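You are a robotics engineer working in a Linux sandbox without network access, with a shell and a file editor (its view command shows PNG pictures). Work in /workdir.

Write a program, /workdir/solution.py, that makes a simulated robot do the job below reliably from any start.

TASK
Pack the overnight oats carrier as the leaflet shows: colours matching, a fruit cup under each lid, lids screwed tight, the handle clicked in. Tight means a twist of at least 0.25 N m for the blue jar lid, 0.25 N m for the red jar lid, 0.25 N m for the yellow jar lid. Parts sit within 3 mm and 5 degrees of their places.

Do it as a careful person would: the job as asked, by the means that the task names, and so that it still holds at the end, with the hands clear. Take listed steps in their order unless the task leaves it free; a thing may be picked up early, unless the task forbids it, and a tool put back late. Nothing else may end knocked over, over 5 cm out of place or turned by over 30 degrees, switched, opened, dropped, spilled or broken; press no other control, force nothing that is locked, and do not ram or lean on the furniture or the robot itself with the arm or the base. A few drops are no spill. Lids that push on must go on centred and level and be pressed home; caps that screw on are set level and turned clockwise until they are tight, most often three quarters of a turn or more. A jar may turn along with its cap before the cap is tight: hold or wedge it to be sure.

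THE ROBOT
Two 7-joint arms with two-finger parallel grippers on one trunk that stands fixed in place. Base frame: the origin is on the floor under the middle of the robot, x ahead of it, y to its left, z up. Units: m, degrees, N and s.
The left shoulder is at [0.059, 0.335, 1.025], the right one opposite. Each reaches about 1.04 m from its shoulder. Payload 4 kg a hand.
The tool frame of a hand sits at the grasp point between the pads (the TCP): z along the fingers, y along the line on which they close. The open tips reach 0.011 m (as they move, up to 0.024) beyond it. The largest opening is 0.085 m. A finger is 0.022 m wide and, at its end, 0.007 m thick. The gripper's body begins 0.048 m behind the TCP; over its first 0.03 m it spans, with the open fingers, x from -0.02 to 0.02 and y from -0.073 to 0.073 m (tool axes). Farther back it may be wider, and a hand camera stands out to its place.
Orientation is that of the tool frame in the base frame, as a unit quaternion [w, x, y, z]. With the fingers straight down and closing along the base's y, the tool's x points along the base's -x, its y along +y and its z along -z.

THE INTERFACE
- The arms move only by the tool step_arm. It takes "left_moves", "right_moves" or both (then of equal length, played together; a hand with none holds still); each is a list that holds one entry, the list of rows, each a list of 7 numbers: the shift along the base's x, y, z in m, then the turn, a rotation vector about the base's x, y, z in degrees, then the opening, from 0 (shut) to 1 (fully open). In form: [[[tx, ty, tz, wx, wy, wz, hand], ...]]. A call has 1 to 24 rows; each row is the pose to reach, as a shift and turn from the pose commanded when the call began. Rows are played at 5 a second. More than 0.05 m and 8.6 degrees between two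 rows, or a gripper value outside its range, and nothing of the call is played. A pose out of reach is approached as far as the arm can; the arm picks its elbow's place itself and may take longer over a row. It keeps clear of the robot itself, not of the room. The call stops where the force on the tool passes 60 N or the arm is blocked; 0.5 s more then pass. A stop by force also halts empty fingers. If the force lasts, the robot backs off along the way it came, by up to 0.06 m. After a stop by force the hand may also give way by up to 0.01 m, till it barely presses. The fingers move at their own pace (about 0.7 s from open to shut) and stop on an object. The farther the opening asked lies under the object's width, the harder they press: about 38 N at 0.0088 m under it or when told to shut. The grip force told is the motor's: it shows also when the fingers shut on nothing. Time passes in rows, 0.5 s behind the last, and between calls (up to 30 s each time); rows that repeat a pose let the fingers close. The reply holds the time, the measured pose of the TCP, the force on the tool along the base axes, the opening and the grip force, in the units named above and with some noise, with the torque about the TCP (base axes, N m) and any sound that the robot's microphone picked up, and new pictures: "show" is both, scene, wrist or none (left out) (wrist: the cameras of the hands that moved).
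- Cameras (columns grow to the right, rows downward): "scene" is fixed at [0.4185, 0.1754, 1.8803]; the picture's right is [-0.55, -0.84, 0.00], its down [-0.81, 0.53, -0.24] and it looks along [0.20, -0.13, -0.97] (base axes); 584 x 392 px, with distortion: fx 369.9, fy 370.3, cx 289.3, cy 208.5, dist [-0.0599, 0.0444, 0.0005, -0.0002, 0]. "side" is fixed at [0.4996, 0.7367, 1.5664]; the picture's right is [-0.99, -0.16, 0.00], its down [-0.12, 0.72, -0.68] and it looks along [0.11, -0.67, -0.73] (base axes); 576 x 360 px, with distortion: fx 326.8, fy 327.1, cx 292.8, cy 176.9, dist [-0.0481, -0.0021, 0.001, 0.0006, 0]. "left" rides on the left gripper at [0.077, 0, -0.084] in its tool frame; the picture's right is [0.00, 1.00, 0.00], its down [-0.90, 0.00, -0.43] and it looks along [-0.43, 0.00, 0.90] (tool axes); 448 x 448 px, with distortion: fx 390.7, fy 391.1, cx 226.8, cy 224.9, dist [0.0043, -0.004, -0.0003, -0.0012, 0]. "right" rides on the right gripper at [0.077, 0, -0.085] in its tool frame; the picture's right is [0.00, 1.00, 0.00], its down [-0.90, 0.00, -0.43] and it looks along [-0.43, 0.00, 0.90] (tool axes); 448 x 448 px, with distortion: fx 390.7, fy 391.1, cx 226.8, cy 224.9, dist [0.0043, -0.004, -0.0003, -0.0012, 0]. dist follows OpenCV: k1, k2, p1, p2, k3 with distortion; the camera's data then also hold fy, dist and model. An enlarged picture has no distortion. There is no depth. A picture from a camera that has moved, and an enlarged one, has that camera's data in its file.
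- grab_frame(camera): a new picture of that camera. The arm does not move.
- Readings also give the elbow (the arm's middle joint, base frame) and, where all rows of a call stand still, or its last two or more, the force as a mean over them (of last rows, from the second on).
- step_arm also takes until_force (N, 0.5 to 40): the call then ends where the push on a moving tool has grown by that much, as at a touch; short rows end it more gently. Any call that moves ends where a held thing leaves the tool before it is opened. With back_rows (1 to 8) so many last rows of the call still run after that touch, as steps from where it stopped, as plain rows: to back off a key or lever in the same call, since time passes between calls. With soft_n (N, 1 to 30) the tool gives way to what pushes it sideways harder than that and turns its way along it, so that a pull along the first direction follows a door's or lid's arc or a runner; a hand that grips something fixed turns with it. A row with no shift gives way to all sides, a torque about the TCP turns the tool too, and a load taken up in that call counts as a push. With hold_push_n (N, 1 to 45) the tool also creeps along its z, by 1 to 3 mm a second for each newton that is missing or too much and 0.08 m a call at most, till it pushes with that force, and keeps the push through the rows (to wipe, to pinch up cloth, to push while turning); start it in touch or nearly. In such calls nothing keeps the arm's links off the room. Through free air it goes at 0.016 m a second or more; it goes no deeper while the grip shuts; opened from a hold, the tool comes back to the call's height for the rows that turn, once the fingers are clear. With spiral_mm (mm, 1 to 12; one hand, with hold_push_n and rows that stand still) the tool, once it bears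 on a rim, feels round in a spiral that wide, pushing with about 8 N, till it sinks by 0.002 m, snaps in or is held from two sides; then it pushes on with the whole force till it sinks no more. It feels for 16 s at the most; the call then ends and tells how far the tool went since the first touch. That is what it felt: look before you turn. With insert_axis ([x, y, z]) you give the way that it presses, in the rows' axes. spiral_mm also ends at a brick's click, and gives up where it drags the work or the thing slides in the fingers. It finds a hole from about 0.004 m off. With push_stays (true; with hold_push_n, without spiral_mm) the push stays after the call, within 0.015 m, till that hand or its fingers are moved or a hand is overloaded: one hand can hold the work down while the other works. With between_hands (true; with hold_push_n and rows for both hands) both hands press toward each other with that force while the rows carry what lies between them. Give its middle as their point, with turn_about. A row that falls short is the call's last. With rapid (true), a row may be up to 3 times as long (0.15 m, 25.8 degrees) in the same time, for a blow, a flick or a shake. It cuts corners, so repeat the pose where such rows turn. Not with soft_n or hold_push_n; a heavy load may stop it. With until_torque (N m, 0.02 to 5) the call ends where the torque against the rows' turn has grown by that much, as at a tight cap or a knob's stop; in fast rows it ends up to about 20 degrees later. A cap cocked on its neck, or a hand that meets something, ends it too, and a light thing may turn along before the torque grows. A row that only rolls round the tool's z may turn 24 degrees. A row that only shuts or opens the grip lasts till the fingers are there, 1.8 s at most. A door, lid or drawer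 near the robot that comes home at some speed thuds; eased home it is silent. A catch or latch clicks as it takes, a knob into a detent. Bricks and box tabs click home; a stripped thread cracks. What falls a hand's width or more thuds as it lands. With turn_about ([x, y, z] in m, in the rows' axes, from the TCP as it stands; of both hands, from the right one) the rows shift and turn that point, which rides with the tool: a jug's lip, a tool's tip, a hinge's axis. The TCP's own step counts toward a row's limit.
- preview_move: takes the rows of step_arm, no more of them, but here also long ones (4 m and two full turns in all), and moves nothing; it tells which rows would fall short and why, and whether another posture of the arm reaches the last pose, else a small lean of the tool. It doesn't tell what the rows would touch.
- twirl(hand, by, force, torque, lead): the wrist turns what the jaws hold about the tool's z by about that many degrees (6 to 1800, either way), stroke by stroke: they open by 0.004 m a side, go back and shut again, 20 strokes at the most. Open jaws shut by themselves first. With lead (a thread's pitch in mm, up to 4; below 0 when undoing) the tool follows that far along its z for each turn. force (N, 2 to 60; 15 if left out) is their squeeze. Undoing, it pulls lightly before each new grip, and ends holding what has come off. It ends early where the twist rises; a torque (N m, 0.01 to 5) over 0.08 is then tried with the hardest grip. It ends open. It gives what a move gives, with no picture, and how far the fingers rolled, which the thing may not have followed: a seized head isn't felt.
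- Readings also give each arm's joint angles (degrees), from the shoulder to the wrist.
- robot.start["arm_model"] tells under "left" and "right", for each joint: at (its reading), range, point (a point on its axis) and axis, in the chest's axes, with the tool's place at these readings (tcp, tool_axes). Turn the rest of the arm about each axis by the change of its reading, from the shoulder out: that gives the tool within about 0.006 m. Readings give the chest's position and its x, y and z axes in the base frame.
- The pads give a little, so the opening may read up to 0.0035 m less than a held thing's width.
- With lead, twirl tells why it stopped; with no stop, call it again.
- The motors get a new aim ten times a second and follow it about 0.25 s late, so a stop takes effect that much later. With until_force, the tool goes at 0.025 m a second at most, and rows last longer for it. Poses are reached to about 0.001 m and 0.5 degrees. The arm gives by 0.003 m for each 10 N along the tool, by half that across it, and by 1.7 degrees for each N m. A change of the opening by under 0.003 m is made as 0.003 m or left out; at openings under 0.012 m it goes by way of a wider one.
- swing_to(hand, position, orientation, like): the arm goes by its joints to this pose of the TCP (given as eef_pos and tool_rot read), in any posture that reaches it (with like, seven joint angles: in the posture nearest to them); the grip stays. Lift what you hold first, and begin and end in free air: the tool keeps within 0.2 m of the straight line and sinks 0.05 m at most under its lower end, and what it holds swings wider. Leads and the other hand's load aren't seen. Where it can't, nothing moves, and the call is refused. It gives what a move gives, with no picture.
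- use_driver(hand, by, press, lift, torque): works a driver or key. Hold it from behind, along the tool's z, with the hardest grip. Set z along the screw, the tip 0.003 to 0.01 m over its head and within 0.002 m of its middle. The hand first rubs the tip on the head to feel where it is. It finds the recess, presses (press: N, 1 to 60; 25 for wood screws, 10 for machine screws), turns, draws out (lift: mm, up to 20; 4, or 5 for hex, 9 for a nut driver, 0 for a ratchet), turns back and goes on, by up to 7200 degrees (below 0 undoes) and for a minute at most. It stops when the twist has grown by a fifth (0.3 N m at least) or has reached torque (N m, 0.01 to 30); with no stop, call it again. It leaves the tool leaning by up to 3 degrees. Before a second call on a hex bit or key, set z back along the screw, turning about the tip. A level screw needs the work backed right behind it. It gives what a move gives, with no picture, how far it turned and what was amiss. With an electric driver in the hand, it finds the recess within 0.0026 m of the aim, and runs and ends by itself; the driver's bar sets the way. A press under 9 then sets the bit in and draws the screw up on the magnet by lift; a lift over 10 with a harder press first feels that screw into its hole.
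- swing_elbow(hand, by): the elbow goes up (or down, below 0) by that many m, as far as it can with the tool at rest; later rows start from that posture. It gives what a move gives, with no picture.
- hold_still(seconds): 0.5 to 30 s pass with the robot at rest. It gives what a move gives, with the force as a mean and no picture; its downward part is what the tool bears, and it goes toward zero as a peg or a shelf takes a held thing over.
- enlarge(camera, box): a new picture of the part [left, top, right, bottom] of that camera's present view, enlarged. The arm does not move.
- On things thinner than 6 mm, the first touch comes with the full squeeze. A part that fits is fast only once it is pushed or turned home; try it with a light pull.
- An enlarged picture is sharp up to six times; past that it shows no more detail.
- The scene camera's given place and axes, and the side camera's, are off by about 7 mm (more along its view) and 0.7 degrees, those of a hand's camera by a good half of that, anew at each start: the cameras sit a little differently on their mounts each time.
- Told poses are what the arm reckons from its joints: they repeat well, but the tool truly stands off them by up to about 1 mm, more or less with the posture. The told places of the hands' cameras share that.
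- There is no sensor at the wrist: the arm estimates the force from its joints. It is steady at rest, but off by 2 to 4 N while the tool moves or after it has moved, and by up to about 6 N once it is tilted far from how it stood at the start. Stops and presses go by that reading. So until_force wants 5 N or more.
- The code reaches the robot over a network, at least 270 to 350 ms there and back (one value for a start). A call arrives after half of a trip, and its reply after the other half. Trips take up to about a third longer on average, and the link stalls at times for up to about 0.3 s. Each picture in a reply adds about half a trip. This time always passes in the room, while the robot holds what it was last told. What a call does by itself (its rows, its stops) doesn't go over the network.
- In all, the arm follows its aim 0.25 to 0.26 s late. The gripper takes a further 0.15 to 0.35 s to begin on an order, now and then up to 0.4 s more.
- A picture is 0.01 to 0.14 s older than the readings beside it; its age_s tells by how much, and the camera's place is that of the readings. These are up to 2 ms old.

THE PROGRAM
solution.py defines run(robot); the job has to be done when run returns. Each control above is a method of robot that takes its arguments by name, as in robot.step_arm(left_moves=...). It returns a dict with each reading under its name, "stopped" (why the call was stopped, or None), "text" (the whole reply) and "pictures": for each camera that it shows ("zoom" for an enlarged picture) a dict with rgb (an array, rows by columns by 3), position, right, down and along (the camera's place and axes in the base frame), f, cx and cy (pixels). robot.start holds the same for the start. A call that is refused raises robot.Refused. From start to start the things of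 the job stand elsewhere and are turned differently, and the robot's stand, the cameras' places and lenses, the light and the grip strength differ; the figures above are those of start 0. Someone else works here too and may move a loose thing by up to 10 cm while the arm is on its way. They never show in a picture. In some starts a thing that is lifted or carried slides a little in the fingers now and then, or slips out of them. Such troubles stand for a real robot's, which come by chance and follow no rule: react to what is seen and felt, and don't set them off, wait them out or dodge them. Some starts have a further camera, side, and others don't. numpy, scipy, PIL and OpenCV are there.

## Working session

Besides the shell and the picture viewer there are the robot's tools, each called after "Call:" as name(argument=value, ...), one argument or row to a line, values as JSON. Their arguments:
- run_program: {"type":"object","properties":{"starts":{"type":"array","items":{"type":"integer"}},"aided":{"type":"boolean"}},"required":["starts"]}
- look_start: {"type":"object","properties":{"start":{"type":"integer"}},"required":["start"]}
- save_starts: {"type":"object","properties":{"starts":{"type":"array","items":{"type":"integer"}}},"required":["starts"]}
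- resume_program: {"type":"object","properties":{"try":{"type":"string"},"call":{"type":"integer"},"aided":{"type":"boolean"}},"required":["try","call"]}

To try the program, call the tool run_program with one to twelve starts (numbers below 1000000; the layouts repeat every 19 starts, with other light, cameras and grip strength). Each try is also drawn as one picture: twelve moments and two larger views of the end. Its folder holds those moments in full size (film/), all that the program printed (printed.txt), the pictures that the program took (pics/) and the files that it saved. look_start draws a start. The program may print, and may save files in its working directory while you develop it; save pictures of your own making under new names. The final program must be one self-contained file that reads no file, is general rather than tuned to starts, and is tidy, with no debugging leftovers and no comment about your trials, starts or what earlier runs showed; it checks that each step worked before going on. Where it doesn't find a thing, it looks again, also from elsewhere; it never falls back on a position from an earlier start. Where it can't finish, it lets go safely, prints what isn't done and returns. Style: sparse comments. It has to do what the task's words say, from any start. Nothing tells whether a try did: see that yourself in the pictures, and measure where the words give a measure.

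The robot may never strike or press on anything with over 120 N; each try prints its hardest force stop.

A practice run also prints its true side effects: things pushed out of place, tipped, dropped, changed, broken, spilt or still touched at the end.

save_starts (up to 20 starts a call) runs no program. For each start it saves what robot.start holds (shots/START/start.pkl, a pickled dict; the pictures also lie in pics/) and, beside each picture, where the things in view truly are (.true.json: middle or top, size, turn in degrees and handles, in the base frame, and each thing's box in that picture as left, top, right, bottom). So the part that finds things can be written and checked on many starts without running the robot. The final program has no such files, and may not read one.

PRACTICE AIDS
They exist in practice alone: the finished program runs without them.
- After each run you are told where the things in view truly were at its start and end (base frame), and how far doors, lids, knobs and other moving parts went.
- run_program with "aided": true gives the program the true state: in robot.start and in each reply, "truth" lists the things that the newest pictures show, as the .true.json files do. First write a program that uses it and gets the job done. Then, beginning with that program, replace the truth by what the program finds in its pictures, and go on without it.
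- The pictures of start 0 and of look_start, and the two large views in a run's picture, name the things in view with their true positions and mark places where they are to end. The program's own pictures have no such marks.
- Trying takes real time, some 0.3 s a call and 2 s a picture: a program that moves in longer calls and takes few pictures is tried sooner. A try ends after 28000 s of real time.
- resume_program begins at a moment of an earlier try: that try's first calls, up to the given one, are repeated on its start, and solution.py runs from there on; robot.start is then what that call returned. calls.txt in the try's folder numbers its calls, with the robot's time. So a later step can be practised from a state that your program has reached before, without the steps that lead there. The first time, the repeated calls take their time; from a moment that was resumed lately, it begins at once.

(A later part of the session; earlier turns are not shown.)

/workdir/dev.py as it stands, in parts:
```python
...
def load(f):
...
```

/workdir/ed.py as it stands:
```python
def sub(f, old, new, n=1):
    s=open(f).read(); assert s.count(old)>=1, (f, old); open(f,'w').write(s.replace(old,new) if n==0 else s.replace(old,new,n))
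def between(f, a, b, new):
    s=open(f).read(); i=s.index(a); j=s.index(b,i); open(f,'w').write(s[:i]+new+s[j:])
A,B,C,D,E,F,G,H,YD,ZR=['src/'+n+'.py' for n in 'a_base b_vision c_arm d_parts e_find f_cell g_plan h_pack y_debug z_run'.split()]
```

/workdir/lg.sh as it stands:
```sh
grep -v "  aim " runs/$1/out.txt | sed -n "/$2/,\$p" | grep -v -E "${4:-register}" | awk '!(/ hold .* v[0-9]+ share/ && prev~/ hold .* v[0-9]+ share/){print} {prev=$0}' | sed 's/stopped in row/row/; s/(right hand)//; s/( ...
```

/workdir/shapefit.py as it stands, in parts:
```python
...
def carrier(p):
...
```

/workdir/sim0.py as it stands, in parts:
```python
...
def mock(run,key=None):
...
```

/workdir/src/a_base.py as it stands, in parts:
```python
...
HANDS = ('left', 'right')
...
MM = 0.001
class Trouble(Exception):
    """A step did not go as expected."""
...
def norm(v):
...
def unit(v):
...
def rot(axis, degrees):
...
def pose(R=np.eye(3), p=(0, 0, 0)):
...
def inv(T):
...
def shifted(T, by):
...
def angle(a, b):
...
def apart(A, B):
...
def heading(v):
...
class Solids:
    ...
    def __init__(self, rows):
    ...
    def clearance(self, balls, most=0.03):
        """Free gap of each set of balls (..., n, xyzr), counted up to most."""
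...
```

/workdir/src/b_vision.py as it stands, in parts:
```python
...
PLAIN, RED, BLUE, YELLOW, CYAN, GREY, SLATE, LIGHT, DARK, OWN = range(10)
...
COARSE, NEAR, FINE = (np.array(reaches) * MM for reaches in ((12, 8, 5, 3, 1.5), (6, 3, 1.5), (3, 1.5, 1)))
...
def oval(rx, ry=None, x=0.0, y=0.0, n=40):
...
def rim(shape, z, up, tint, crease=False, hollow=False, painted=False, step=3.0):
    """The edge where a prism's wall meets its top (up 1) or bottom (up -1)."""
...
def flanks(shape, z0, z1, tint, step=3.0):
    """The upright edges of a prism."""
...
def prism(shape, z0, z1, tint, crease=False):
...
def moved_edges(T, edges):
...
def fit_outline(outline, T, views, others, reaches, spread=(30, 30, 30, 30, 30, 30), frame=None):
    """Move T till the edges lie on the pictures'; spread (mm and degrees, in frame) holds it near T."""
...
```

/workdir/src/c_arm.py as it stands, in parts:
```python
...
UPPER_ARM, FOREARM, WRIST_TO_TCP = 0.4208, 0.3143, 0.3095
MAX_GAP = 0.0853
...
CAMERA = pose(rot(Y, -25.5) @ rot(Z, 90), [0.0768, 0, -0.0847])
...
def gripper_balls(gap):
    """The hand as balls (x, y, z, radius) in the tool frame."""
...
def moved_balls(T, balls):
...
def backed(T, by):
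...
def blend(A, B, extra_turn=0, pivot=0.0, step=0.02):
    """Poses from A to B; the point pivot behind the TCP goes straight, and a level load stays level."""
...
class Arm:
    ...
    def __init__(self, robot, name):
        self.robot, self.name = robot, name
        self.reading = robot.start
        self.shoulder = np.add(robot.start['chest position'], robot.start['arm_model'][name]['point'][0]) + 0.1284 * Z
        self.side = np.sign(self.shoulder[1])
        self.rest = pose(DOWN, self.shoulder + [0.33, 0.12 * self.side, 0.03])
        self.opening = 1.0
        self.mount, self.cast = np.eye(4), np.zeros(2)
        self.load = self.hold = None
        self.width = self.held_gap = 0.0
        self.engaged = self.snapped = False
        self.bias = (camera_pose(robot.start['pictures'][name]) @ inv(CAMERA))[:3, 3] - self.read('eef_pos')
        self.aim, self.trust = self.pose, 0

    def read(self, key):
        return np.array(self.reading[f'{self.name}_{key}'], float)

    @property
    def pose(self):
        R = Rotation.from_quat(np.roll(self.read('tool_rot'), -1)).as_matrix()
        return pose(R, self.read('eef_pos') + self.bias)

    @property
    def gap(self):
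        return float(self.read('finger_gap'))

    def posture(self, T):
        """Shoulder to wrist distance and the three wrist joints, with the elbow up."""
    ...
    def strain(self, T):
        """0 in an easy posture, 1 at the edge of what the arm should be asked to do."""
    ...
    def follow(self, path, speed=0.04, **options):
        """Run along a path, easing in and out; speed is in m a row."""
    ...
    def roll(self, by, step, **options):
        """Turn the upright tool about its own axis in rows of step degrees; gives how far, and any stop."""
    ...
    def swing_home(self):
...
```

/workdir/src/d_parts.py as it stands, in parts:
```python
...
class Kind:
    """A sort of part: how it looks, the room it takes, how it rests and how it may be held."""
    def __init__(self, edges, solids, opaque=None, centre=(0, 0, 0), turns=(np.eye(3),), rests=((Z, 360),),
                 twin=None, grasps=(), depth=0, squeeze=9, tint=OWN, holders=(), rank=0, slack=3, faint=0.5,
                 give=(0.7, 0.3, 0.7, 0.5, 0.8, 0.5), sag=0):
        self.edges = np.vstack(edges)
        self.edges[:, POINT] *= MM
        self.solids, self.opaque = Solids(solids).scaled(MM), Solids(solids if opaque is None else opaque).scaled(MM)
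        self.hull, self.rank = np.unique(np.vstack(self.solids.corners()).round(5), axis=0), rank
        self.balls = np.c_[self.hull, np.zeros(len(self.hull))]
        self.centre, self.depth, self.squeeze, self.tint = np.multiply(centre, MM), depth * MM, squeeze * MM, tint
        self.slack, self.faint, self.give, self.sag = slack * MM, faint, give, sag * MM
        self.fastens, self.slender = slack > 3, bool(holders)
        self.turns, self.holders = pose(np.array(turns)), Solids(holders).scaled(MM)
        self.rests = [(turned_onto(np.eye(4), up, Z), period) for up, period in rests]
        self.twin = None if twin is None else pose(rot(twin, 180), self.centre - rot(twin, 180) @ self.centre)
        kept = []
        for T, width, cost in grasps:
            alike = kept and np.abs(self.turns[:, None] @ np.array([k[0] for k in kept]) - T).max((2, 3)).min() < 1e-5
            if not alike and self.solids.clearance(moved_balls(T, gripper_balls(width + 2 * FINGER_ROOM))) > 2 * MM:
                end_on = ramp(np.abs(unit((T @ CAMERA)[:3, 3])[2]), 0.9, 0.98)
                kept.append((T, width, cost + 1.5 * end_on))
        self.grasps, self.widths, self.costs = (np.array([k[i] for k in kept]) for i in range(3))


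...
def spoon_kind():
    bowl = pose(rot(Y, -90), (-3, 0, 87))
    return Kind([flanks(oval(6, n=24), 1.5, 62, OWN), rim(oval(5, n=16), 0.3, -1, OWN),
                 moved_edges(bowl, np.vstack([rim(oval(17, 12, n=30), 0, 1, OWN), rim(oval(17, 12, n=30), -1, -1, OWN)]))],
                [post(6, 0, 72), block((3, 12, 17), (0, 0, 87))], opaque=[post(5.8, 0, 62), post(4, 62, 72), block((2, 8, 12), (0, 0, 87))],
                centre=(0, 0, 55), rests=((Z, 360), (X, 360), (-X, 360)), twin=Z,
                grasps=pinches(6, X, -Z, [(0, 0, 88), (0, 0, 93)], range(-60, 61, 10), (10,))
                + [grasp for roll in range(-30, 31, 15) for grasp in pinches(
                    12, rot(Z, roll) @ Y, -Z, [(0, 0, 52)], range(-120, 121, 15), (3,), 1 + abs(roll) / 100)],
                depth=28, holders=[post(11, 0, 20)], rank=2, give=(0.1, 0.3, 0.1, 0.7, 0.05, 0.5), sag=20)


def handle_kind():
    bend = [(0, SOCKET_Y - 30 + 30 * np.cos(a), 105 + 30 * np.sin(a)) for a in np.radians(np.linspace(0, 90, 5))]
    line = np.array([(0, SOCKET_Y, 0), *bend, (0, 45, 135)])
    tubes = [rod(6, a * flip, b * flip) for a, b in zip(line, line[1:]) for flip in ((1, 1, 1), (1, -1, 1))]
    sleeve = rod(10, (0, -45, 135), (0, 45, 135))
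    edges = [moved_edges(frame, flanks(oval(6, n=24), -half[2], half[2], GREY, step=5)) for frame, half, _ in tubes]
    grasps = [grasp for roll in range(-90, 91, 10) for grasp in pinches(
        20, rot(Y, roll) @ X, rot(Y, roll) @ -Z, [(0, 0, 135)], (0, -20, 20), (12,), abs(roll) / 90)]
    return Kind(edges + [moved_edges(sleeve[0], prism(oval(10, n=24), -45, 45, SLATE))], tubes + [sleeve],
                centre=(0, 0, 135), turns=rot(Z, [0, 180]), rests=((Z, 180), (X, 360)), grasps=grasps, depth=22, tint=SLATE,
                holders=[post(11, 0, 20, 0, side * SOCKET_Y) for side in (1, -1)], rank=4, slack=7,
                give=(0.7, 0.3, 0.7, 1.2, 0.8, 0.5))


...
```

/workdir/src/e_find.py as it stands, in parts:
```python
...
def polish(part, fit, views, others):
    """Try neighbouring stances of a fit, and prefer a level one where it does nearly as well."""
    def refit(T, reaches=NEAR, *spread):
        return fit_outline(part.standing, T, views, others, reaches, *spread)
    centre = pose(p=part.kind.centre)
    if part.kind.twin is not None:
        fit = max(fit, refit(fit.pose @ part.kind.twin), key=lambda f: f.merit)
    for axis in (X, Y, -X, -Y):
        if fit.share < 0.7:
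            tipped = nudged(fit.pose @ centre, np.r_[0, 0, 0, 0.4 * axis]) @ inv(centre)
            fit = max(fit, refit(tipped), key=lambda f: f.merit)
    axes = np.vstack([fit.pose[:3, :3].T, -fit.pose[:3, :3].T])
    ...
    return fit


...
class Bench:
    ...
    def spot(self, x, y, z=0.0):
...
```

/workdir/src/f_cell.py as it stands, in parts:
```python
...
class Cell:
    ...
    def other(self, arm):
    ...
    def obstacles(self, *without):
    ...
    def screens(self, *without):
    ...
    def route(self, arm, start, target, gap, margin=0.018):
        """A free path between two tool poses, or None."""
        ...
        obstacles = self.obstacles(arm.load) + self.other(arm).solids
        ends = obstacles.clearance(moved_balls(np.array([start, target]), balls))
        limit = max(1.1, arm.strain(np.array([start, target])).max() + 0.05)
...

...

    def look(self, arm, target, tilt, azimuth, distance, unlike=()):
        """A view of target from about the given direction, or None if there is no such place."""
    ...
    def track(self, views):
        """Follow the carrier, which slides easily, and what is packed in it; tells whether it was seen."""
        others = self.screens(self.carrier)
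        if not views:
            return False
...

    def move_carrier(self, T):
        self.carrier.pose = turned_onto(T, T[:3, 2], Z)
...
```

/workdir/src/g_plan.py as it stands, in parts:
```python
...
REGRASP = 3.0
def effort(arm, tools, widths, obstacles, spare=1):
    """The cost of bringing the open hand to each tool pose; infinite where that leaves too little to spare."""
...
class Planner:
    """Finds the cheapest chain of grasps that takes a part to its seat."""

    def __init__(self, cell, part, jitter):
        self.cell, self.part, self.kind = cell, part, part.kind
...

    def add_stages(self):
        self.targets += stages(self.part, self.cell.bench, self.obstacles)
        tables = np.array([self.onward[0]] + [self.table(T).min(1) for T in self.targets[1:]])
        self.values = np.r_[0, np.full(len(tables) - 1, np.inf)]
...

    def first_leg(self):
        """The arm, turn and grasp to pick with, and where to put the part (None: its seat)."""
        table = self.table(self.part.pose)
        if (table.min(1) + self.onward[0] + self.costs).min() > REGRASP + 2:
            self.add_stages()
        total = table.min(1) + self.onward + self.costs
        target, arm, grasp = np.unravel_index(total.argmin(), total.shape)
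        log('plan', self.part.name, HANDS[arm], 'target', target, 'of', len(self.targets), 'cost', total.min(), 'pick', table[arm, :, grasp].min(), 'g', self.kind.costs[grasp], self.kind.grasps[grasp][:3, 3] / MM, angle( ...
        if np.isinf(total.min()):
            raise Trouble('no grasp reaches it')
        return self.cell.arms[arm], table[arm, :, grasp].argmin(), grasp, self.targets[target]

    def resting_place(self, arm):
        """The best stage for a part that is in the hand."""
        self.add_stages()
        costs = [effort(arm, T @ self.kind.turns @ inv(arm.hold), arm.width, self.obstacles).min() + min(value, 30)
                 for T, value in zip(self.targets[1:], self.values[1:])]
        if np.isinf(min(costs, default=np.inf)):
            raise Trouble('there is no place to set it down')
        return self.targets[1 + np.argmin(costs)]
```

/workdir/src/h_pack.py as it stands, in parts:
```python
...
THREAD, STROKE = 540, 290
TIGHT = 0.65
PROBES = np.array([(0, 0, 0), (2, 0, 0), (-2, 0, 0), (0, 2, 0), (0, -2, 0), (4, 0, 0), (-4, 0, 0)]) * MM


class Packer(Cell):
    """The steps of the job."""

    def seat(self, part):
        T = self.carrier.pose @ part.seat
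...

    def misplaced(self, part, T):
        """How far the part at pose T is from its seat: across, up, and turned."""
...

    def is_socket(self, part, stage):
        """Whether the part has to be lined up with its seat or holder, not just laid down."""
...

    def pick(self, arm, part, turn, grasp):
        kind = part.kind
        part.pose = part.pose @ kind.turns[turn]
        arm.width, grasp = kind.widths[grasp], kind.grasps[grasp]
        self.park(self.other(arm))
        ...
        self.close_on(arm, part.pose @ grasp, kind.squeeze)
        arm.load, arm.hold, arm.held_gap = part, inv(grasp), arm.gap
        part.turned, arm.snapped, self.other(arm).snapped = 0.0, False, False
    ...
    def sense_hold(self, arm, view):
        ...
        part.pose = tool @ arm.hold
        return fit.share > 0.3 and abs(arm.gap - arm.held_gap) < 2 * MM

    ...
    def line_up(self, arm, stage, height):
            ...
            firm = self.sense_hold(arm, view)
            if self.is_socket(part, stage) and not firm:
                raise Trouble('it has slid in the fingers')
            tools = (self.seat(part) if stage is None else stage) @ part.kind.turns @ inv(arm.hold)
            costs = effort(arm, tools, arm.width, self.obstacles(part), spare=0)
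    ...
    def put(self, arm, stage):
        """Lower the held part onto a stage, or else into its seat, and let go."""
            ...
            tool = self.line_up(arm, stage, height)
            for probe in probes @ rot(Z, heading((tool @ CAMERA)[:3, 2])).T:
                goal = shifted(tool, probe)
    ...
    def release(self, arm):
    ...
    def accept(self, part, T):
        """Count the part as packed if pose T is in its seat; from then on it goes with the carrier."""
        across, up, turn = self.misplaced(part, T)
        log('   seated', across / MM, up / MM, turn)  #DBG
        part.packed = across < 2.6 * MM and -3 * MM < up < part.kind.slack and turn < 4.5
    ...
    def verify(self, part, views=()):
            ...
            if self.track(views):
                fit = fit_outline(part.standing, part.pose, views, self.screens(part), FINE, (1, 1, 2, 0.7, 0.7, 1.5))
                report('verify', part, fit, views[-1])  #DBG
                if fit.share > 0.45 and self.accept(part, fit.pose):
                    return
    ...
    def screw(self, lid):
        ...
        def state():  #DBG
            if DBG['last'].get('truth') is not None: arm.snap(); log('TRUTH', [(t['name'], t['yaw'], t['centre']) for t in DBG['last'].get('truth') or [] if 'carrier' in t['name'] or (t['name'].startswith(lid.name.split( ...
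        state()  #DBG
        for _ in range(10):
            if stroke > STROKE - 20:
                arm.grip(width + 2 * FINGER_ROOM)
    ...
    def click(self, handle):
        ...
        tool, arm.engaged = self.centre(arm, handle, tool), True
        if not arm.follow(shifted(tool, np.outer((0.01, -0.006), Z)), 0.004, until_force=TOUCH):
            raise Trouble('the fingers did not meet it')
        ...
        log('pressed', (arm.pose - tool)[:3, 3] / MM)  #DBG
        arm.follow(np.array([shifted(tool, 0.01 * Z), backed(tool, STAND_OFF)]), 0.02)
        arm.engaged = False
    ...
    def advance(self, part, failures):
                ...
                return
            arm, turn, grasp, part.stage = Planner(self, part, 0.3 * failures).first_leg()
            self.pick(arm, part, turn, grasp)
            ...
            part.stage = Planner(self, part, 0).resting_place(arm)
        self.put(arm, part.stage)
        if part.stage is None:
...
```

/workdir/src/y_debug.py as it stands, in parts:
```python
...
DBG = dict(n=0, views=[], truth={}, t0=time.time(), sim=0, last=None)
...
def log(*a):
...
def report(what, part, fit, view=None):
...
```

```bash
cd /workdir && cat off.py vf.py vz.py; cat sim0.py | head -80; nproc
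```

```text
import pickle,sys,glob,time,json
exec(''.join(l for f in sorted(glob.glob('src/[a-e]*.py')) for l in open(f) if '#DBG' not in l))
from mont import mont
np.set_printoptions(suppress=True,linewidth=200,precision=2)
class FA:
    def __init__(s): s.mount=np.eye(4); s.cast=np.zeros(2)
def views_of(run,pick=None):
    D=pickle.load(open(f'runs/{run}/log.pkl','rb')); arms={h:FA() for h in HANDS}; V=[]
    for l in D['log']: arms[l['hand']].mount=l['mount']
    for i,l in enumerate(D['log']):
        if pick is not None and i not in pick: V.append(None); continue
        pic=dict(l['pic'])
        if isinstance(pic['rgb'],bytes): pic['rgb']=cv2.imdecode(np.frombuffer(pic['rgb'],np.uint8),1)
        a=arms[l['hand']]; a.pose=l['tool']; a.gap=l['gap']; v=View(pic,a); v.log=l; v.hand=l['hand']; v.index=i; V.append(v)
    return V,arms,D['truth']
def draw(v,items,others=Solids([]),k=2,mask=False):
    im=cv2.resize(v.rgb.astype(np.uint8),None,fx=k,fy=k,interpolation=cv2.INTER_CUBIC)
    if mask: cv2.drawContours(im,[c*k for c in cv2.findContours(1-v.clear,cv2.RETR_LIST,cv2.CHAIN_APPROX_NONE)[0]],-1,(0,255,255),1)
    for sh,T in items:
        e=v.visible(sh,T,sum((o.opaque.at(U) for o,U in items if o is not sh),others))
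        if len(e):
            n,f,w,s=v.match(e,.0015,sh.on_hand); p=v.project(e[:,POINT])[0]
            for a,b,c in zip(p,f,w): cv2.circle(im,tuple(((a+.5)*k).astype(int)),1,(0,255,0) if c>0 and norm(a-b)*s<.0006+.9*s else (255,0,255),-1)
    return im
def crop(v,c,r=.06,im=None,size=220,k=1):
    px,d=v.project(np.array([c],float)); px=px[0]; h=v.f*r/d[0]
    if d[0]<.03 or not(0<px[0]<v.size[0] and 0<px[1]<v.size[1]): return None
    im=v.rgb.astype(np.uint8) if im is None else im
    s=size/(2*h*k); M=np.array([[s,0,size/2-s*px[0]*k],[0,s,size/2-s*px[1]*k]])
    return cv2.warpAffine(im,M,(size,size),flags=cv2.INTER_CUBIC if s>1 else cv2.INTER_AREA)
def truth_of(p,tr):
    key={'jar':'oats','pack':'ice'}.get(p.name.split()[-1],p.name.split()[-1]); c=p.name.split()[0]
    c={'blue':'blue','red':'rasp','yellow':'banana'}[c] if key=='cup' else '' if key in('ice','handle') else c
    L=[t for t in tr if key in t['name'] and t['name'].startswith(c)]
    return min(L,key=lambda t:norm(t['centre']-p.middle) if p.pose is not None else 0) if L else None
def box_centre(p):
    h=p.kind.hull; return place(p.pose,((h.min(0)+h.max(0))/2)[None])[0]
"vf.py cols size name what run:view ... ; whole views with the fit drawn"
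from off import *
P={p.name:p for p in kit()}; P['carrier']=Part('carrier',carrier_kind())
ims=[];lab=[]; size=int(sys.argv[2])
for a in sys.argv[5:]:
    run,idx=a.split(':'); idx=[int(i) for i in idx.split(',')]
    V,arms,tr=views_of(run,idx)
    for i in idx:
        v=V[i]; F=[(P[n],T) for what,n,T in v.log['fits'] if sys.argv[3] in n and what in sys.argv[4]][:1]
        ims.append(cv2.resize(draw(v,F,k=1),(size,size),interpolation=cv2.INTER_AREA)); lab.append(f'{run} v{i}')
        print(i,v.size,v.f,v.eye,v.pose[:3,2])
mont(ims,'v/a.png',int(sys.argv[1]),1,lab)
"vz.py cols size radius name what run:view ... ; crops round a part"
from off import *
P={p.name:p for p in kit()}; P['carrier']=Part('carrier',carrier_kind())
ims=[];lab=[]; size=int(sys.argv[2]); r=float(sys.argv[3])
for a in sys.argv[6:]:
    run,idx=a.split(':'); idx=[int(i) for i in idx.split(',')]
    V,arms,tr=views_of(run,idx)
    for i in idx:
        v=V[i]; F=[(n,T) for what,n,T in v.log['fits'] if sys.argv[4] in n and what in sys.argv[5]]
        n,T=F[0]; c=place(T,P[n].kind.centre[None])[0]
        m=crop(v,c,r,draw(v,[(P[n],T)],k=4),size,4)
        if m is not None: ims.append(m); lab.append(f'{run} v{i}')
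mont(ims,'v/a.png',int(sys.argv[1]),1,lab)
"offline kinematic mock: no pictures"
import pickle,sys
exec(open('solution.py').read().replace("open('out.txt', 'w', buffering=1)","sys.stdout"))
class R: start=pickle.load(open('shots/0/start.pkl','rb'))
def mock(run,key=None):
    global RESUME
    D=pickle.load(open(f'runs/{run}/log.pkl','rb')); ks=sorted(D['snaps']); RESUME=D['snaps'][ks[0] if key is None else key]
    c=Packer(R); resumed(c)
    for a in c.arms:
        a.aim=a.rest
    Arm.pose=property(lambda s:s.aim); Arm.gap=property(lambda s:s.opening*MAX_GAP)
    def follow(s,path,*a,**k): s.aim=path[-1]
    Arm.follow=follow
    class V:
        def __init__(s,a): s.tool=a.aim; s.eye=(a.aim@CAMERA)[:3,3]
    Arm.snap=lambda s:V(s); Arm.swing_home=lambda s:None
    return c
2
```

```bash
cd /workdir && grep -l crack runs/01[0-9]*/out.txt; grep -ho "heard:[^|]*" runs/017*/out.txt | sort | uniq -c | sort -rn | head; ./lg.sh 017_start6 "SNAP pack blue spoon" 45 "track|inspect"; echo; ./lg.sh 017_start3 "SNAP pack blue spoon" 45 "inspect"
```

```text
      7 heard: snap
      4 heard: thud 
      1 heard: thud
383 SNAP pack blue spoon
387 seated 328.5 -6.39 2.14
387 plan blue spoon right target 0 of 1 cost 2.1 pick 0.47 g 0.08 [ 0. -4.79 106.16] 20.0
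389 pick blue spoon v120 share 0.66 n 35 w 1 [ 715.7 -249.5 805.7] tilt 0.2 yaw 1.3 err [ 0.7 0.5 -0.3] 0
390 right {'until_force': 9} F [-1.1 -1.2 3.1] T [-0.05 -0.25 0.04] gap 12.8 
391 gripped 6.0 34.5 [-1.1 -1.2 3.1]
393 hold blue spoon v121 share 0.73 n 37 w 1 [ 715.4 -249. 844.1] tilt 0.3 yaw 1.1 err [ 0.4 1. -0.9] 0
393 hold change [ 0.57 0.02 -0. 0.01 -0.5 -0.09] 6.0
393 align 328.34 1.68
393 TROUBLE blue spoon there is no free way
394 hold blue spoon v122 share 0.66 n 33 w 1 [ 715.3 -249. 844. ] tilt 0.5 yaw 1.1 err [1.3 1. 0. ] 0
394 hold change [ 0.15 0.01 0. 0.01 -0.22 0.01] 6.0
394 align 328.32 1.74
394 TROUBLE blue spoon there is no free way
395 hold blue spoon v123 share 0.68 n 34 w 1 [ 715.2 -249. 844. ] tilt 0.5 yaw 1.2 err [1.2 1. 0. ] 0
395 hold change [-0.04 0.01 0. 0. -0.05 0.05] 6.0
395 align 21.15 136.63
399 hold blue spoon v124 share 0.82 n 42 w 1 [ 717.3 -249.5 864.1] tilt 0.6 yaw -135.4 err [ 1.3 -0.5 -0.9] 1
399 hold change [ 0.61 0.58 0. 0.42 -0.43 0.1 ] 6.0
399 align 0.56 0.64
400 right {'until_force': 7} F [-0.8 0.1 1.8] T [ 0.06 -0.15 0.14] gap 6.0 
401 right {'until_force': 7} F [-0.8 -1.9 3.2] T [ 0.26 -0.19 -0.09] gap 6.0 
401 descent blue spoon left -0.48 xy [ 0.68 -0.67]
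403 SNAP pack blue spoon
408 seated 327.64 -7.4 136.53
408 plan blue spoon right target 0 of 1 cost 2.24 pick 0.3 g 0.08 [ 0. -7. 105.12] 30.0
411 pick blue spoon v127 share 0.72 n 41 w 1 [ 716.6 -249.7 804.8] tilt 0.3 yaw -136.9 err [ 0.6 -0.7 -1.2] 0
412 right {'until_force': 9} F [-1.3 -2.2 0.8] T [ 0.22 -0.21 0.21] gap 12.8 
413 gripped 6.0 34.9 [-1.3 -2.2 1.1]
415 hold blue spoon v128 share 0.75 n 42 w 1 [ 716.9 -250.2 843.9] tilt 0.5 yaw -137.1 err [ 1.9 -1.2 -2.1] 0
415 hold change [-0.1 -0.13 0. -0.11 0.11 -0.07] 6.0
415 align 317.43 136.52
419 hold blue spoon v129 share 0.73 n 41 w 1 [687. 77.1 871.2] tilt 0.3 yaw -0.5 err [ 1. 0.1 -1.8] 0
419 hold change [-0.32 0.02 0. 0.01 0.22 0.07] 6.0
419 align 1.2 0.36
420 right {'until_force': 7} F [-0.8 0.5 2.3] T [-0.25 -0.29 -0.04] gap 6.0 
421 right {'until_force': 7} F [-0.6 -0.5 1.2] T [-0.12 -0.31 -0.03] gap 6.0 
421 descent blue spoon left -0.67 xy [0.38 0.08]
424 verify blue spoon v130 share 0.57 n 30 w 1 [687.7 78.1 811.5] tilt 0.2 yaw -0.4 err [ 0.7 1.1 -0.5] 0
424 seated 1.23 -0.45 0.48
424 SNAP pack red spoon
430 seated 305.88 -6.47 1.42
430 plan red spoon right target 0 of 1 cost 1.65 pick 0.53 g 0.08 [ 0. -4.79 106.16] 20.0
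432 pick red spoon v133 share 0.65 n 37 w 1 [ 715.9 -304.1 805.5] tilt 0.3 yaw 0.7 err [ 0.9 0.9 -0.5] 0
433 right {'until_force': 9} F [ 0.6 -1.2 1.6] T [ 0. -0.11 0.09] gap 13.2 

377 SNAP pack blue spoon
382 seated 327.55 -6.93 4.62
382 plan blue spoon left target 0 of 1 cost 2.79 pick 1.21 g 0.08 [ 0. 9. 103.72] 40.0
385 pick blue spoon v120 share 0.72 n 26 w 1 [ 715.2 -150.1 804.9] tilt 0.3 yaw 2.5 err [ 0.2 -0.1 -1.1] 0
386 left {'until_force': 9} F [1.7 0.2 1.9] T [ 0.21 0.24 -0.24] gap 13.1 
387 gripped 6.1 30.9 [1.8 0.2 2. ]
389 hold blue spoon v121 share 0.77 n 34 w 1 [ 714.3 -150.1 843.8] tilt 0.1 yaw 2.6 err [-0.7 -0.1 -1.2] 0
389 hold change [ 0.02 -0.01 -0. 0. -0.14 0.04] 6.1
389 align 328.62 4.63
392 track carrier v122 share 0.52 n 90 w 0 [664.9 99.7 770.7] tilt 0.0 yaw -2.0 err [-0.1 -0.3 -0.3] 0
392 track carrier v122 share 0.52 n 92 w 0 [664.9 99.7 770.7] tilt 0.0 yaw -2.0 err [-0.1 -0.3 -0.3] 0
392 track carrier v122 share 0.53 n 94 w 0 [664.9 99.7 770.7] tilt 0.0 yaw -2.0 err [-0.1 -0.3 -0.3] 0
397 track carrier v124 share 0.82 n 418 w 2 [665.5 100.4 770.7] tilt 0.0 yaw -1.9 err [ 0.5 0.4 -0.3] 0
397 TROUBLE blue spoon the carrier had moved
398 hold blue spoon v125 share 0.80 n 43 w 1 [ 416.6 450.5 1010.3] tilt 40.1 yaw -90.0 err [ 1.6 -0.5 -0.7] 40
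398 hold change [-0.01 0.25 -0.01 0.2 0. 0.09] 6.1
398 align 422.3 95.11
401 track carrier v126 share 0.49 n 86 w 0 [664.7 99.8 770.8] tilt 0.0 yaw -2.0 err [-0.3 -0.2 -0.2] 0
401 track carrier v126 share 0.49 n 88 w 0 [664.7 99.7 770.7] tilt 0.0 yaw -2.0 err [-0.3 -0.3 -0.3] 0
401 track carrier v126 share 0.50 n 89 w 0 [664.7 99.7 770.7] tilt 0.0 yaw -2.0 err [-0.3 -0.3 -0.3] 0
406 track carrier v128 share 0.82 n 419 w 2 [665.4 100.5 770.6] tilt 0.0 yaw -1.9 err [ 0.4 0.5 -0.4] 0
406 TROUBLE blue spoon the carrier had moved
407 hold blue spoon v129 share 0.80 n 43 w 1 [ 415.9 450.2 1009.9] tilt 39.8 yaw -90.0 err [ 0.9 0.2 -1.1] 40
407 hold change [-0.01 -0.05 -0.01 -0.01 0. 0.02] 6.1
407 align 692.73 179.79
407 TROUBLE blue spoon there is no free way
408 hold blue spoon v130 share 0.80 n 43 w 1 [ 415.9 450.2 1010. ] tilt 39.8 yaw -90.0 err [ 0.9 0.2 -1. ] 40
408 hold change [-0.01 0.03 -0.01 0.01 0. 0.03] 6.1
408 align 692.76 179.77
408 TROUBLE blue spoon there is no free way
409 hold blue spoon v131 share 0.80 n 43 w 1 [ 415.9 450.2 1010. ] tilt 39.8 yaw -90.0 err [ 0.9 0.2 -1. ] 40
409 hold change [-0.01 0.01 -0.01 -0.01 0. 0.03] 6.1
409 align 692.76 179.74
409 TROUBLE blue spoon there is no free way
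410 hold blue spoon v132 share 0.80 n 43 w 1 [ 415.9 450.2 1010. ] tilt 39.8 yaw -90.0 err [ 0.9 0.2 -1. ] 40
410 hold change [-0.01 0.01 -0.01 -0.02 0. 0.03] 6.1
410 align 692.75 179.71
410 TROUBLE blue spoon there is no free way
411 hold blue spoon v133 share 0.81 n 43 w 1 [ 415.9 450.1 1009.9] tilt 39.8 yaw -89.9 err [ 0.9 0.1 -1.1] 40
411 hold change [-0.01 -0.02 -0.01 -0.02 0. 0.02] 6.1
411 align 692.64 179.68
411 TROUBLE blue spoon there is no free way
412 hold blue spoon v134 share 0.80 n 43 w 1 [ 415.8 450.2 1009.8] tilt 39.8 yaw -89.9 err [ 0.8 0.2 -1.2] 40
412 hold change [-0.01 0.02 -0.01 -0.01 0. 0.03] 6.1
412 align 692.72 179.65
```

```bash
cd /workdir && python3 build.py >/dev/null && cat > t20.py <<'EOF'
exec(open('sim0.py').read())
c=mock('017_start6',383)
D=pickle.load(open('runs/017_start6/log.pkl','rb'))
arm=c.arms[1]; part=[p for p in c.parts if p.name=='blue spoon'][0]
v=D['log'][121]; arm.aim=v['tool']; T=[f[2] for f in v['fits'] if f[0]=='hold'][0]
arm.load=part; arm.hold=inv(arm.aim)@T; part.pose=T; arm.opening=6*MM/MAX_GAP; arm.width=6*MM
tool=c.seat(part)@inv(arm.hold); target=shifted(tool,(0.058+0.012)*Z)
print(arm.aim[:3,3],arm.aim[:3,2],arm.posture(arm.aim),arm.strain(arm.aim)); print(target[:3,3],arm.posture(target),arm.strain(target))
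obst=c.obstacles(part)+c.other(arm).solids
balls=np.vstack([gripper_balls(6*MM),moved_balls(arm.hold,part.kind.balls+[0,0,0,.009])])
for rise in (0,.03,.06,.1,.15,.2):
    height=min(arm.aim[2,3],target[2,3])+rise
    A,B=(shifted(T,Z*max(height-T[2,3],rise/4)) for T in (arm.aim,target))
    legs=blend(arm.aim,A,step=.01),blend(A,B),blend(B,target,step=.01)
    print(rise,[ (round(arm.strain(l).max(),2), (obst.clearance(moved_balls(l,balls))/MM).round(0)) for l in legs])
for p in c.parts[-4:]: print(p.name,p.pose[:3,3])
EOF
python3 t20.py
```

```text
[ 0.72 -0.25  0.9 ] [-0.01  0.34 -0.94] (np.float64(0.67983331405069), np.float64(20.084366132970235), np.float64(80.1384921074323), np.float64(-82.5119141376801)) 0.46862722412576485
[0.69 0.07 0.94] (np.float64(0.724593996475218), np.float64(18.195433414624123), np.float64(86.62564630753938), np.float64(-116.04504286916877)) 0.9952234879437415
0 [(np.float64(0.47), array([9., 9.])), (np.float64(1.0), array([  9.,   3.,  -5., -14.,   3.,  14.,  27.,  16.,  -3.,  -9.,  -7.,  -5.,  -3.,   3.,   2.,   5.,   7.,   3.])), (np.float64(1.0), array([3., 3.]))]
0.03 [(np.float64(0.56), array([ 9., 17., 24., 29., 27.])), (np.float64(1.02), array([ 27.,   8.,  -8., -11.,  -4.,  15.,  30.,  18.,   4.,   3.,   4.,   6.,   7.,  10.,  10.,  12.,   8.,   3.])), (np.float64(1.02), array([3., 3.]))]
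0.06 [(np.float64(0.67), array([ 9., 19., 29., 27., 27., 27., 27.])), (np.float64(1.07), array([ 27.,   8., -10., -12.,  -4.,  15.,  30.,  30.,  23.,  19.,  21.,  25.,  16.,  11.,  13.,  20.,  10.,   5.])), (np.float64(1.07), array([5., 3., 3., 3.]))]
0.1 [(np.float64(0.83), array([ 9., 19., 29., 27., 27., 27., 27., 28., 30., 30., 30.])), (np.float64(1.23), array([30., 29., 25., 25., 25., 30., 30., 30., 30., 30., 30., 30., 30., 30., 30., 30., 30., 30.])), (np.float64(1.23), array([30., 30., 22., 14.,  7.,  3.,  3.,  3.]))]
0.15 [(np.float64(1.07), array([ 9., 19., 28., 28., 27., 27., 27., 27., 28., 30., 30., 30., 30., 30., 30., 30., 30.])), (np.float64(1.45), array([30., 30., 30., 30., 30., 30., 30., 30., 30., 30., 30., 30., 30., 30., 30., 30., 30., 30.])), (np.float64(1.45), array([30., 30., 30., 30., 30., 30., 30., 24., 16.,  8.,  3.,  3.,  3.]))]
0.2 [(np.float64(1.34), array([ 9., 19., 28., 28., 27., 27., 27., 27., 29., 30., 30., 30., 30., 30., 30., 30., 30., 30., 30., 30., 30., 30.])), (np.float64(1.71), array([30., 30., 30., 30., 30., 30., 30., 30., 30., 30., 30., 30., 30., 30., 30., 30., 30., 30.])), (np.float64(1.71), array([30., 30., 30., 30., 30., 30., 30., 30., 30., 30., 30., 30., 25., 17.,  9.,  3.,  3.,  3.]))]
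blue spoon [ 0.72 -0.25  0.79]
red spoon [ 0.72 -0.3   0.75]
yellow spoon [ 0.72 -0.19  0.75]
handle [0.8  0.   0.75]
```

```bash
cd /workdir && cp -r src src_017 && cat > e1.py <<'EOF'
from ed import *
# routing
sub(C,'''    @property
    def solids(self):
        hand =''','''    def drawn_in(self, T, span):
        """The poses, moved level toward the shoulder wherever the wrist is farther from it than span."""
        line = backed(T, WRIST_TO_TCP)[..., :3, 3] - self.shoulder
        excess = norm(line[..., :2]) - np.sqrt(np.maximum(span ** 2 - line[..., 2] ** 2, 0))
        return shifted(T, -unit(line * [1, 1, 0]) * np.maximum(excess, 0)[..., None])

    @property
    def solids(self):
        hand =''')
between(F,'''        ends = obstacles.clearance(moved_balls(np.array([start, target]), balls))''','''    def look(self''','''        ends = np.array([start, target])
        room, limit = obstacles.clearance(moved_balls(ends, balls)), max(1.1, arm.strain(ends).max() + 0.05)
        span = max(0.727, arm.posture(ends)[0].max())
        for rise, pivot, turn in itertools.product((0, 0.03, 0.06, 0.1, 0.15, 0.2), (0, 0.15, WRIST_TO_TCP), (0, 360, -360)):
            height = min(start[2, 3], target[2, 3]) + rise
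            A, B = (shifted(T, Z * max(height - T[2, 3], rise / 4)) for T in ends)
            legs = blend(start, A, step=0.01), blend(A, B, turn, pivot), blend(B, target, step=0.01)
            legs = [arm.drawn_in(leg, span) for leg in legs]
            if max(arm.strain(leg).max() for leg in legs) < limit and all(
                    obstacles.clearance(moved_balls(leg, balls)).min() > min(end - MM, margin)
                    for leg, end in zip(legs, (room[0], 1, room[1]))):
                return np.concatenate(legs)
        return None

    def berth(self, arm):
        """Where an arm waits: at rest, or with its load level over its own end of the board."""
        if not arm.load:
            return arm.rest
        turns = np.arange(-180, 180, 15)
        poses = pose(rot(Z, turns) @ arm.aim[:3, :3], self.bench.spot(-70, 340 * arm.side, 260))
        return poses[np.argmin(arm.strain(poses) + np.abs(turns) / 400)]

    def way(self, arm, target):
        """A free path from where the arm is, if need be by a detour or with less room; or None."""
        gap = arm.gap if arm.load else max(arm.gap, arm.opening * MAX_GAP)
        for stops, margin in itertools.product(([arm.aim, target], [arm.aim, self.berth(arm), target]), (0.018, 0.005)):
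            paths = [self.route(arm, A, B, gap, margin) for A, B in zip(stops, stops[1:])]
            if all(path is not None for path in paths):
                return np.concatenate(paths)
        return None

    def travel(self, arm, target):
        path = self.way(arm, target)
        if path is None:
            raise Trouble('there is no free way')
        stopped = arm.follow(path, 0.03 if arm.load else 0.04)
        if stopped:
            arm.engaged = True
            raise Trouble(f'the {arm.name} arm was stopped: {stopped}')

    def park(self, arm):
        berth = self.berth(arm)
        if apart(arm.aim, berth)[0] > 0.02:
            self.travel(arm, berth)
        if arm.read('joint angles')[5] < 0 and not arm.load:
            arm.swing_home()

''')
# tracking
between(F,'''        others = self.screens(self.carrier)
        if not views:''','''    def move_carrier''','''        others, fits = self.screens(self.carrier), []
        start = pose(self.carrier.pose[:3, :3], [*self.carrier.pose[:2, 3], self.bench.top])
        for reaches, play in ((FINE, 1.5), (NEAR, 5), (COARSE, 15)):
            if all(fit.share < 0.55 for fit in fits):
                fits.append(fit_outline(self.carrier, start, views, others, reaches, (play, play, 0.5, 0.05, 0.05, play / 2)))
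                if views: report('track', self.carrier, fits[-1], views[-1])  #DBG
        fit = max(fits, key=lambda fit: fit.share)
        seen = fit.share > 0.46 and fit.found > 25
        if seen:
            self.move_carrier(fit.pose)
        return seen

''')
# twin
sub(E,'''        fit = max(fit, refit(fit.pose @ part.kind.twin), key=lambda f: f.merit)
''','''        # A spoon looks much the same from both sides: in doubt it faces as before, or as in the leaflet.
        facing = 0.1 * part.kind.slender * (X if part.pose is None else part.pose[:3, 0])
        fit = max(fit, refit(fit.pose @ part.kind.twin), key=lambda f: f.merit * (1 + f.pose[:3, 0] @ facing))
''')
# planner
between(G,'''    def __init__(self, cell, part, jitter):''','''    def add_stages''','''    def __init__(self, cell, part, failures):
        self.cell, self.part, self.kind = cell, part, part.kind
        self.obstacles = cell.obstacles(part)
        self.jitter = functools.partial(np.random.default_rng(failures).uniform, 0, 0.3 * failures)
        self.costs = self.kind.costs + self.jitter((2, len(self.kind.costs)))
        self.targets, self.values = [None], np.zeros(1)
        self.onward = self.table(cell.seat(part) @ self.kind.turns).min(1)[None]

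    def table(self, poses, spare=1):
        """The effort of holding the part, by arm, pose and grasp."""
        tools = poses[:, None] @ self.kind.grasps
        return np.array([effort(arm, tools, self.kind.widths, self.obstacles, spare) for arm in self.cell.arms])

''')
sub(G,"[self.table(T).min(1) for T in self.targets[1:]]","[self.table(T @ self.kind.turns).min(1) for T in self.targets[1:]]")
s=open(G).read(); i=s.index('    def first_leg'); open(G,'w').write(s[:i]+'''    def first_leg(self):
        """The arm, the part's pose and the grasp to pick with, and where to put the part (None: its seat)."""
        poses = self.part.pose @ (pose(rot(Z, np.arange(0, 360, 5))) if self.kind.round else self.kind.turns)
        for spare in (1, 0.5, 0.1):
            table = self.table(poses, spare)
            if (table.min(1) + self.onward + self.costs).min() > REGRASP + 2 and len(self.targets) == 1:
                self.add_stages()
            total = table.min(1) + self.onward + self.costs
            target, arm, grasp = np.unravel_index(total.argmin(), total.shape)
            log('plan', self.part.name, HANDS[arm], 'spare', spare, 'target', target, 'of', len(self.targets), 'cost', total.min(), 'pick', table[arm, :, grasp].min(), 'g', self.kind.costs[grasp], self.kind.grasps[grasp][:3, 3] / MM, angle(self.kind.grasps[grasp][:3, 2], -Z))  #DBG
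            if np.isfinite(total.min()):
                return self.cell.arms[arm], poses[table[arm, :, grasp].argmin()], grasp, self.targets[target]
        raise Trouble('no grasp reaches it')

    def resting_place(self, arm):
        """The best stage, with a free way to it, for a part that is in the hand."""
        self.add_stages()
        options = []
        for T, value in zip(self.targets[1:], self.values[1:]):
            tools = T @ self.kind.turns @ inv(arm.hold)
            costs = effort(arm, tools, arm.width, self.obstacles) + min(value, 30) + self.jitter()
            options.append((costs.min(), T, tools[costs.argmin()]))
        for cost, T, tool in sorted(options, key=lambda option: option[0]):
            if np.isfinite(cost) and self.cell.way(arm, shifted(tool, (self.kind.depth + 0.03) * Z)) is not None:
                return T
        raise Trouble('there is no place to set it down')


''')
# kinds
sub(D,"give=(0.7, 0.3, 0.7, 0.5, 0.8, 0.5), sag=0):","give=(0.7, 0.3, 0.7, 0.5, 0.8, 0.5), sag=0, capture=1.4):")
sub(D,'''        self.slack, self.faint, self.give, self.sag = slack * MM, faint, give, sag * MM
        self.fastens, self.slender = slack > 3, bool(holders)
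''','''        self.slack, self.faint, self.give, self.sag, self.capture = slack * MM, faint, give, sag * MM, capture * MM
        self.fastens, self.slender, self.round = slack > 3, bool(holders), len(turns) > 8
''')
sub(D,"give=(0.1, 0.3, 0.1, 0.7, 0.05, 0.5), sag=20)","give=(0.1, 0.3, 0.1, 0.7, 0.05, 0.5), sag=20, capture=2)")
sub(D,"    return Kind(edges + [moved_edges(sleeve[0], prism(oval(10, n=24), -45, 45, SLATE))], tubes + [sleeve],",
"""    edges += [moved_edges(sleeve[0], edge) for edge in (
        flanks(oval(10, n=24), -42, 42, SLATE), rim(oval(7.5, n=24), 45, 1, SLATE), rim(oval(7.5, n=24), -45, -1, SLATE))]
    return Kind(edges, tubes + [sleeve],""")
sub(D,"give=(0.7, 0.3, 0.7, 1.2, 0.8, 0.5))","give=(0.5, 0.2, 0.5, 0.1, 0.5, 0.1), sag=10)")
sub(C,"        self.engaged = self.snapped = False\n","        self.engaged = self.snapped = False\n        self.tries = 0\n")
# packing
between(H,"PROBES = ","\n\n\nclass Packer","PROBES = np.vstack([0 * X] + [r * rot(Z, np.arange(a, 360, 60)) @ X for r, a in ((1, 0), (1.73, 30), (2, 0))])")
between(H,"    def misplaced","    def is_socket",'''    def nearest_seat(self, part, T):
        """Of the equal ways in which the part can sit in its seat, the one nearest to pose T."""
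        return min(self.seat(part) @ part.kind.turns, key=lambda seat: apart(seat, T)[1])

''')
sub(H,'''    def pick(self, arm, part, turn, grasp):
        kind = part.kind
        part.pose = part.pose @ kind.turns[turn]
''','''    def pick(self, arm, part, grasp):
        kind = part.kind
''')
sub(H,"arm.load, arm.hold, arm.held_gap = part, inv(grasp), arm.gap","arm.load, arm.hold, arm.held_gap, arm.tries = part, inv(grasp), arm.gap, 0")
sub(H,"        return fit.share > 0.3 and abs(arm.gap - arm.held_gap) < 2 * MM","        return (fit.share > 0.3 or part.kind.slender) and abs(arm.gap - arm.held_gap) < 2 * MM")
sub(H,'''            if self.is_socket(part, stage) and not firm:
''','''            if self.is_socket(part, stage) and not firm:
                part.holder = None
''')
sub(H,"for probe in probes @ rot(Z, heading((tool @ CAMERA)[:3, 2])).T:","for probe in kind.capture * probes @ rot(Z, heading((tool @ CAMERA)[:3, 2])).T:")
sub(H,'''        across, up, turn = self.misplaced(part, T)
''','''        seat = self.nearest_seat(part, T)
        across, up = norm((T - seat)[:2, 3]), (T - seat)[2, 3]
        turn = angle(T[:3, 2], Z) if part.kind.round else apart(seat, T)[1]
''')
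sub(H,'''                fit = fit_outline(part.standing, part.pose, views, self.screens(part), FINE, (1, 1, 2, 0.7, 0.7, 1.5))
                report('verify', part, fit, views[-1])  #DBG
                if fit.share > 0.45 and''','''                seat = self.nearest_seat(part, part.pose)
                seat[2, 3] += part.kind.fastens * np.clip((part.pose - seat)[2, 3], 0, part.kind.slack)
                fit = max((fit_outline(part.standing, T, views, self.screens(part), FINE, (1, 1, 2, 0.7, 0.7, 1.5))
                           for T in (seat, part.pose)), key=lambda fit: fit.share)
                report('verify', part, fit, views[-1])  #DBG
                if fit.share > 0.43 and''')
sub(H,'''        state()  #DBG
        self.release(arm)
''','''        if tight:
            arm.roll(-POCKET_PLAY, 2)
        state()  #DBG
        self.release(arm)
''')
sub(H,"TIGHT = 0.65\n","TIGHT = 0.65\nPOCKET_PLAY = 3.5\n")
between(H,"        if not arm.follow(shifted(tool, np.outer((0.01, -0.006), Z))","        arm.follow(np.array([shifted(tool, 0.01 * Z), backed",'''        arm.line(shifted(tool, 0.01 * Z))
        met = arm.line(shifted(tool, -0.045 * Z), 0.0027, until_force=36)
        log('pressed', (arm.pose - tool)[:3, 3] / MM, arm.read('ft_force'))  #DBG
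        if met and not arm.snapped:
            arm.play([arm.aim] * 12, hold_push_n=45)
            log('pressed', (arm.pose - tool)[:3, 3] / MM, arm.read('ft_force'))  #DBG
''')
between(H,"            arm, turn, grasp, part.stage = Planner","        self.put(arm, part.stage)",'''            arm, part.pose, grasp, part.stage = Planner(self, part, failures).first_leg()
            self.pick(arm, part, grasp)
        elif arm.tries > 1:
            part.stage = Planner(self, part, failures).resting_place(arm)
        arm.tries += 1
''')
EOF
python3 e1.py && python3 build.py && grep -n "misplaced" src/*.py; cat >> t20.py <<'EOF'
print('way', c.way(arm,target) is not None, c.route(arm,arm.aim,target,6*MM) is not None)
import time; t=time.time(); P=Planner(c,part,2); print(P.resting_place(arm)[:3,3], time.time()-t)
print(c.berth(arm)[:3,3], arm.strain(c.berth(arm)), c.way(arm,c.berth(arm)) is not None)
EOF
python3 t20.py | tail -3; cat plan_test.py
```

```text
1752 lines
way True False
[ 0.72 -0.25  0.75] 0.5835318565368652
[ 0.63 -0.34  1.01] 0.0 True
"planning dry run on surveyed poses"
import pickle,sys
exec(open('solution.py').read().replace("open('out.txt', 'w', buffering=1)","sys.stdout"))
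import off
class R: start=pickle.load(open('shots/0/start.pkl','rb'))
for run in sys.argv[1:]:
    V,arms,tr=off.views_of(run); V=V[:24]
    c=Packer(R); c.carrier.pose=pose(p=np.array([x for x in tr if x['name'].startswith('jar carrier')][0]['centre'])-[0,0,.017]); c.bench=Bench(c.carrier.pose)
    import os
    f=f'/tmp/{run}.pk'
    if os.path.exists(f):
        for p,T in zip(c.parts,pickle.load(open(f,'rb'))): p.pose=T
    else:
        c.locate(c.parts,V); pickle.dump([p.pose for p in c.parts],open(f,'wb'))
    c.bench.unseen=Solids([])
    for p in c.known(): c.bench.furniture+=p.kind.holders.at(p.pose)
    packs = [part for part in c.known() if part.tint == CYAN]
    for part, T in zip(packs, sorted((part.pose for part in packs), key=lambda T: -T[1, 3])): part.pose = T
    for p in c.parts:
        try:
            for k in range(4):
                arm,t,g,st=Planner(c,p,0).first_leg()
                if st is None: break
                p.pose=st; print('   stage',st[:3,3],angle(st[:3,2],Z))
        except Trouble as e: print(e)
        p.pose=c.seat(p); p.packed=True
```

```bash
cd /workdir && ./lg.sh 017_start26 "SNAP fasten handle" 24 "track"; grep -h -B3 "heard: snap" runs/01[5-6]*/out.txt | cut -c1-200 | head -20
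```

```text
442 SNAP fasten handle
443 over left [ 0.64 3.22 67.02 22.91]
444 over handle v143 share 0.63 n 127 w 1 [662.3 98.6 833.5] tilt 0.1 yaw -0.8 err [ 0.3 -0.4 -0.5] 0
445 left {'until_force': 7} F [ 0.5 0.6 -0.4] T [ 0. 0.08 -0.06] gap 0.0 row 20 : touch
445 touched [0.14 0.69 0.48]
446 left {'until_force': 40} F [-4.5 2.4 23.1] T [ 0.28 0.25 -0.09] gap 0.0 
446 pressed [ 1.24 0.09 -0.22]
451 verify handle v145 share 0.56 n 176 w 2 [663. 99. 834.6] tilt 0.3 yaw -0.8 err [ 0. -0. 0.6] 0
451 seated 0.5 1.82 0.34
451 FASTENED handle False True 1.82
451 TROUBLE handle it is not fast yet
451 SNAP fasten handle
452 over left [ 0.64 3.22 67.23 22.9 ]
453 over handle v146 share 0.61 n 123 w 1 [662.6 98.8 834.4] tilt 0.2 yaw -0.7 err [-0.4 -0.2 0.4] 0
454 left {'until_force': 7} F [ 1.1 -1. -0.4] T [0.2 0.38 0.02] gap 0.0 row 20 : touch
454 touched [ 0.46 0.46 -0.42]
455 left {'until_force': 40} F [-5.1 3. 23.5] T [ 0.16 0.38 -0.1 ] gap 0.0 
455 pressed [ 1.36 -0.34 -1.32]
460 verify handle v148 share 0.60 n 181 w 2 [662.8 99.3 834.9] tilt 0.4 yaw -0.9 err [-0.2 0.3 0.9] 0
460 seated 0.42 1.75 0.44
460 FASTENED handle False True 1.75
460 TROUBLE handle it is not fast yet
460 SNAP fasten handle
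461 over left [ 0.64 3.22 67.28 22.87]
[207 485s 977] touched [0.89 0.13 1.48]
[208 488s 988]     step_arm left {'hold_push_n': 10} F [ 0.3  1.1 10. ] T [0.06 0.31 0.11] gap 0.0 
[208 488s 988] pressed 10 [ 1.09 -0.37  1.28] ['stopped', 'text', 'time', 'left_eef_pos', 'left_tool_rot', 'left_ft_force', 'left_ft_torque', 'left_finger_gap', 'left_finger_force', 'left_joint angles
[209 491s 998]     step_arm left {'hold_push_n': 20} F [-1.1  2.3 19.8] T [0.12 0.33 0.01] gap 0.0 heard: snap
```

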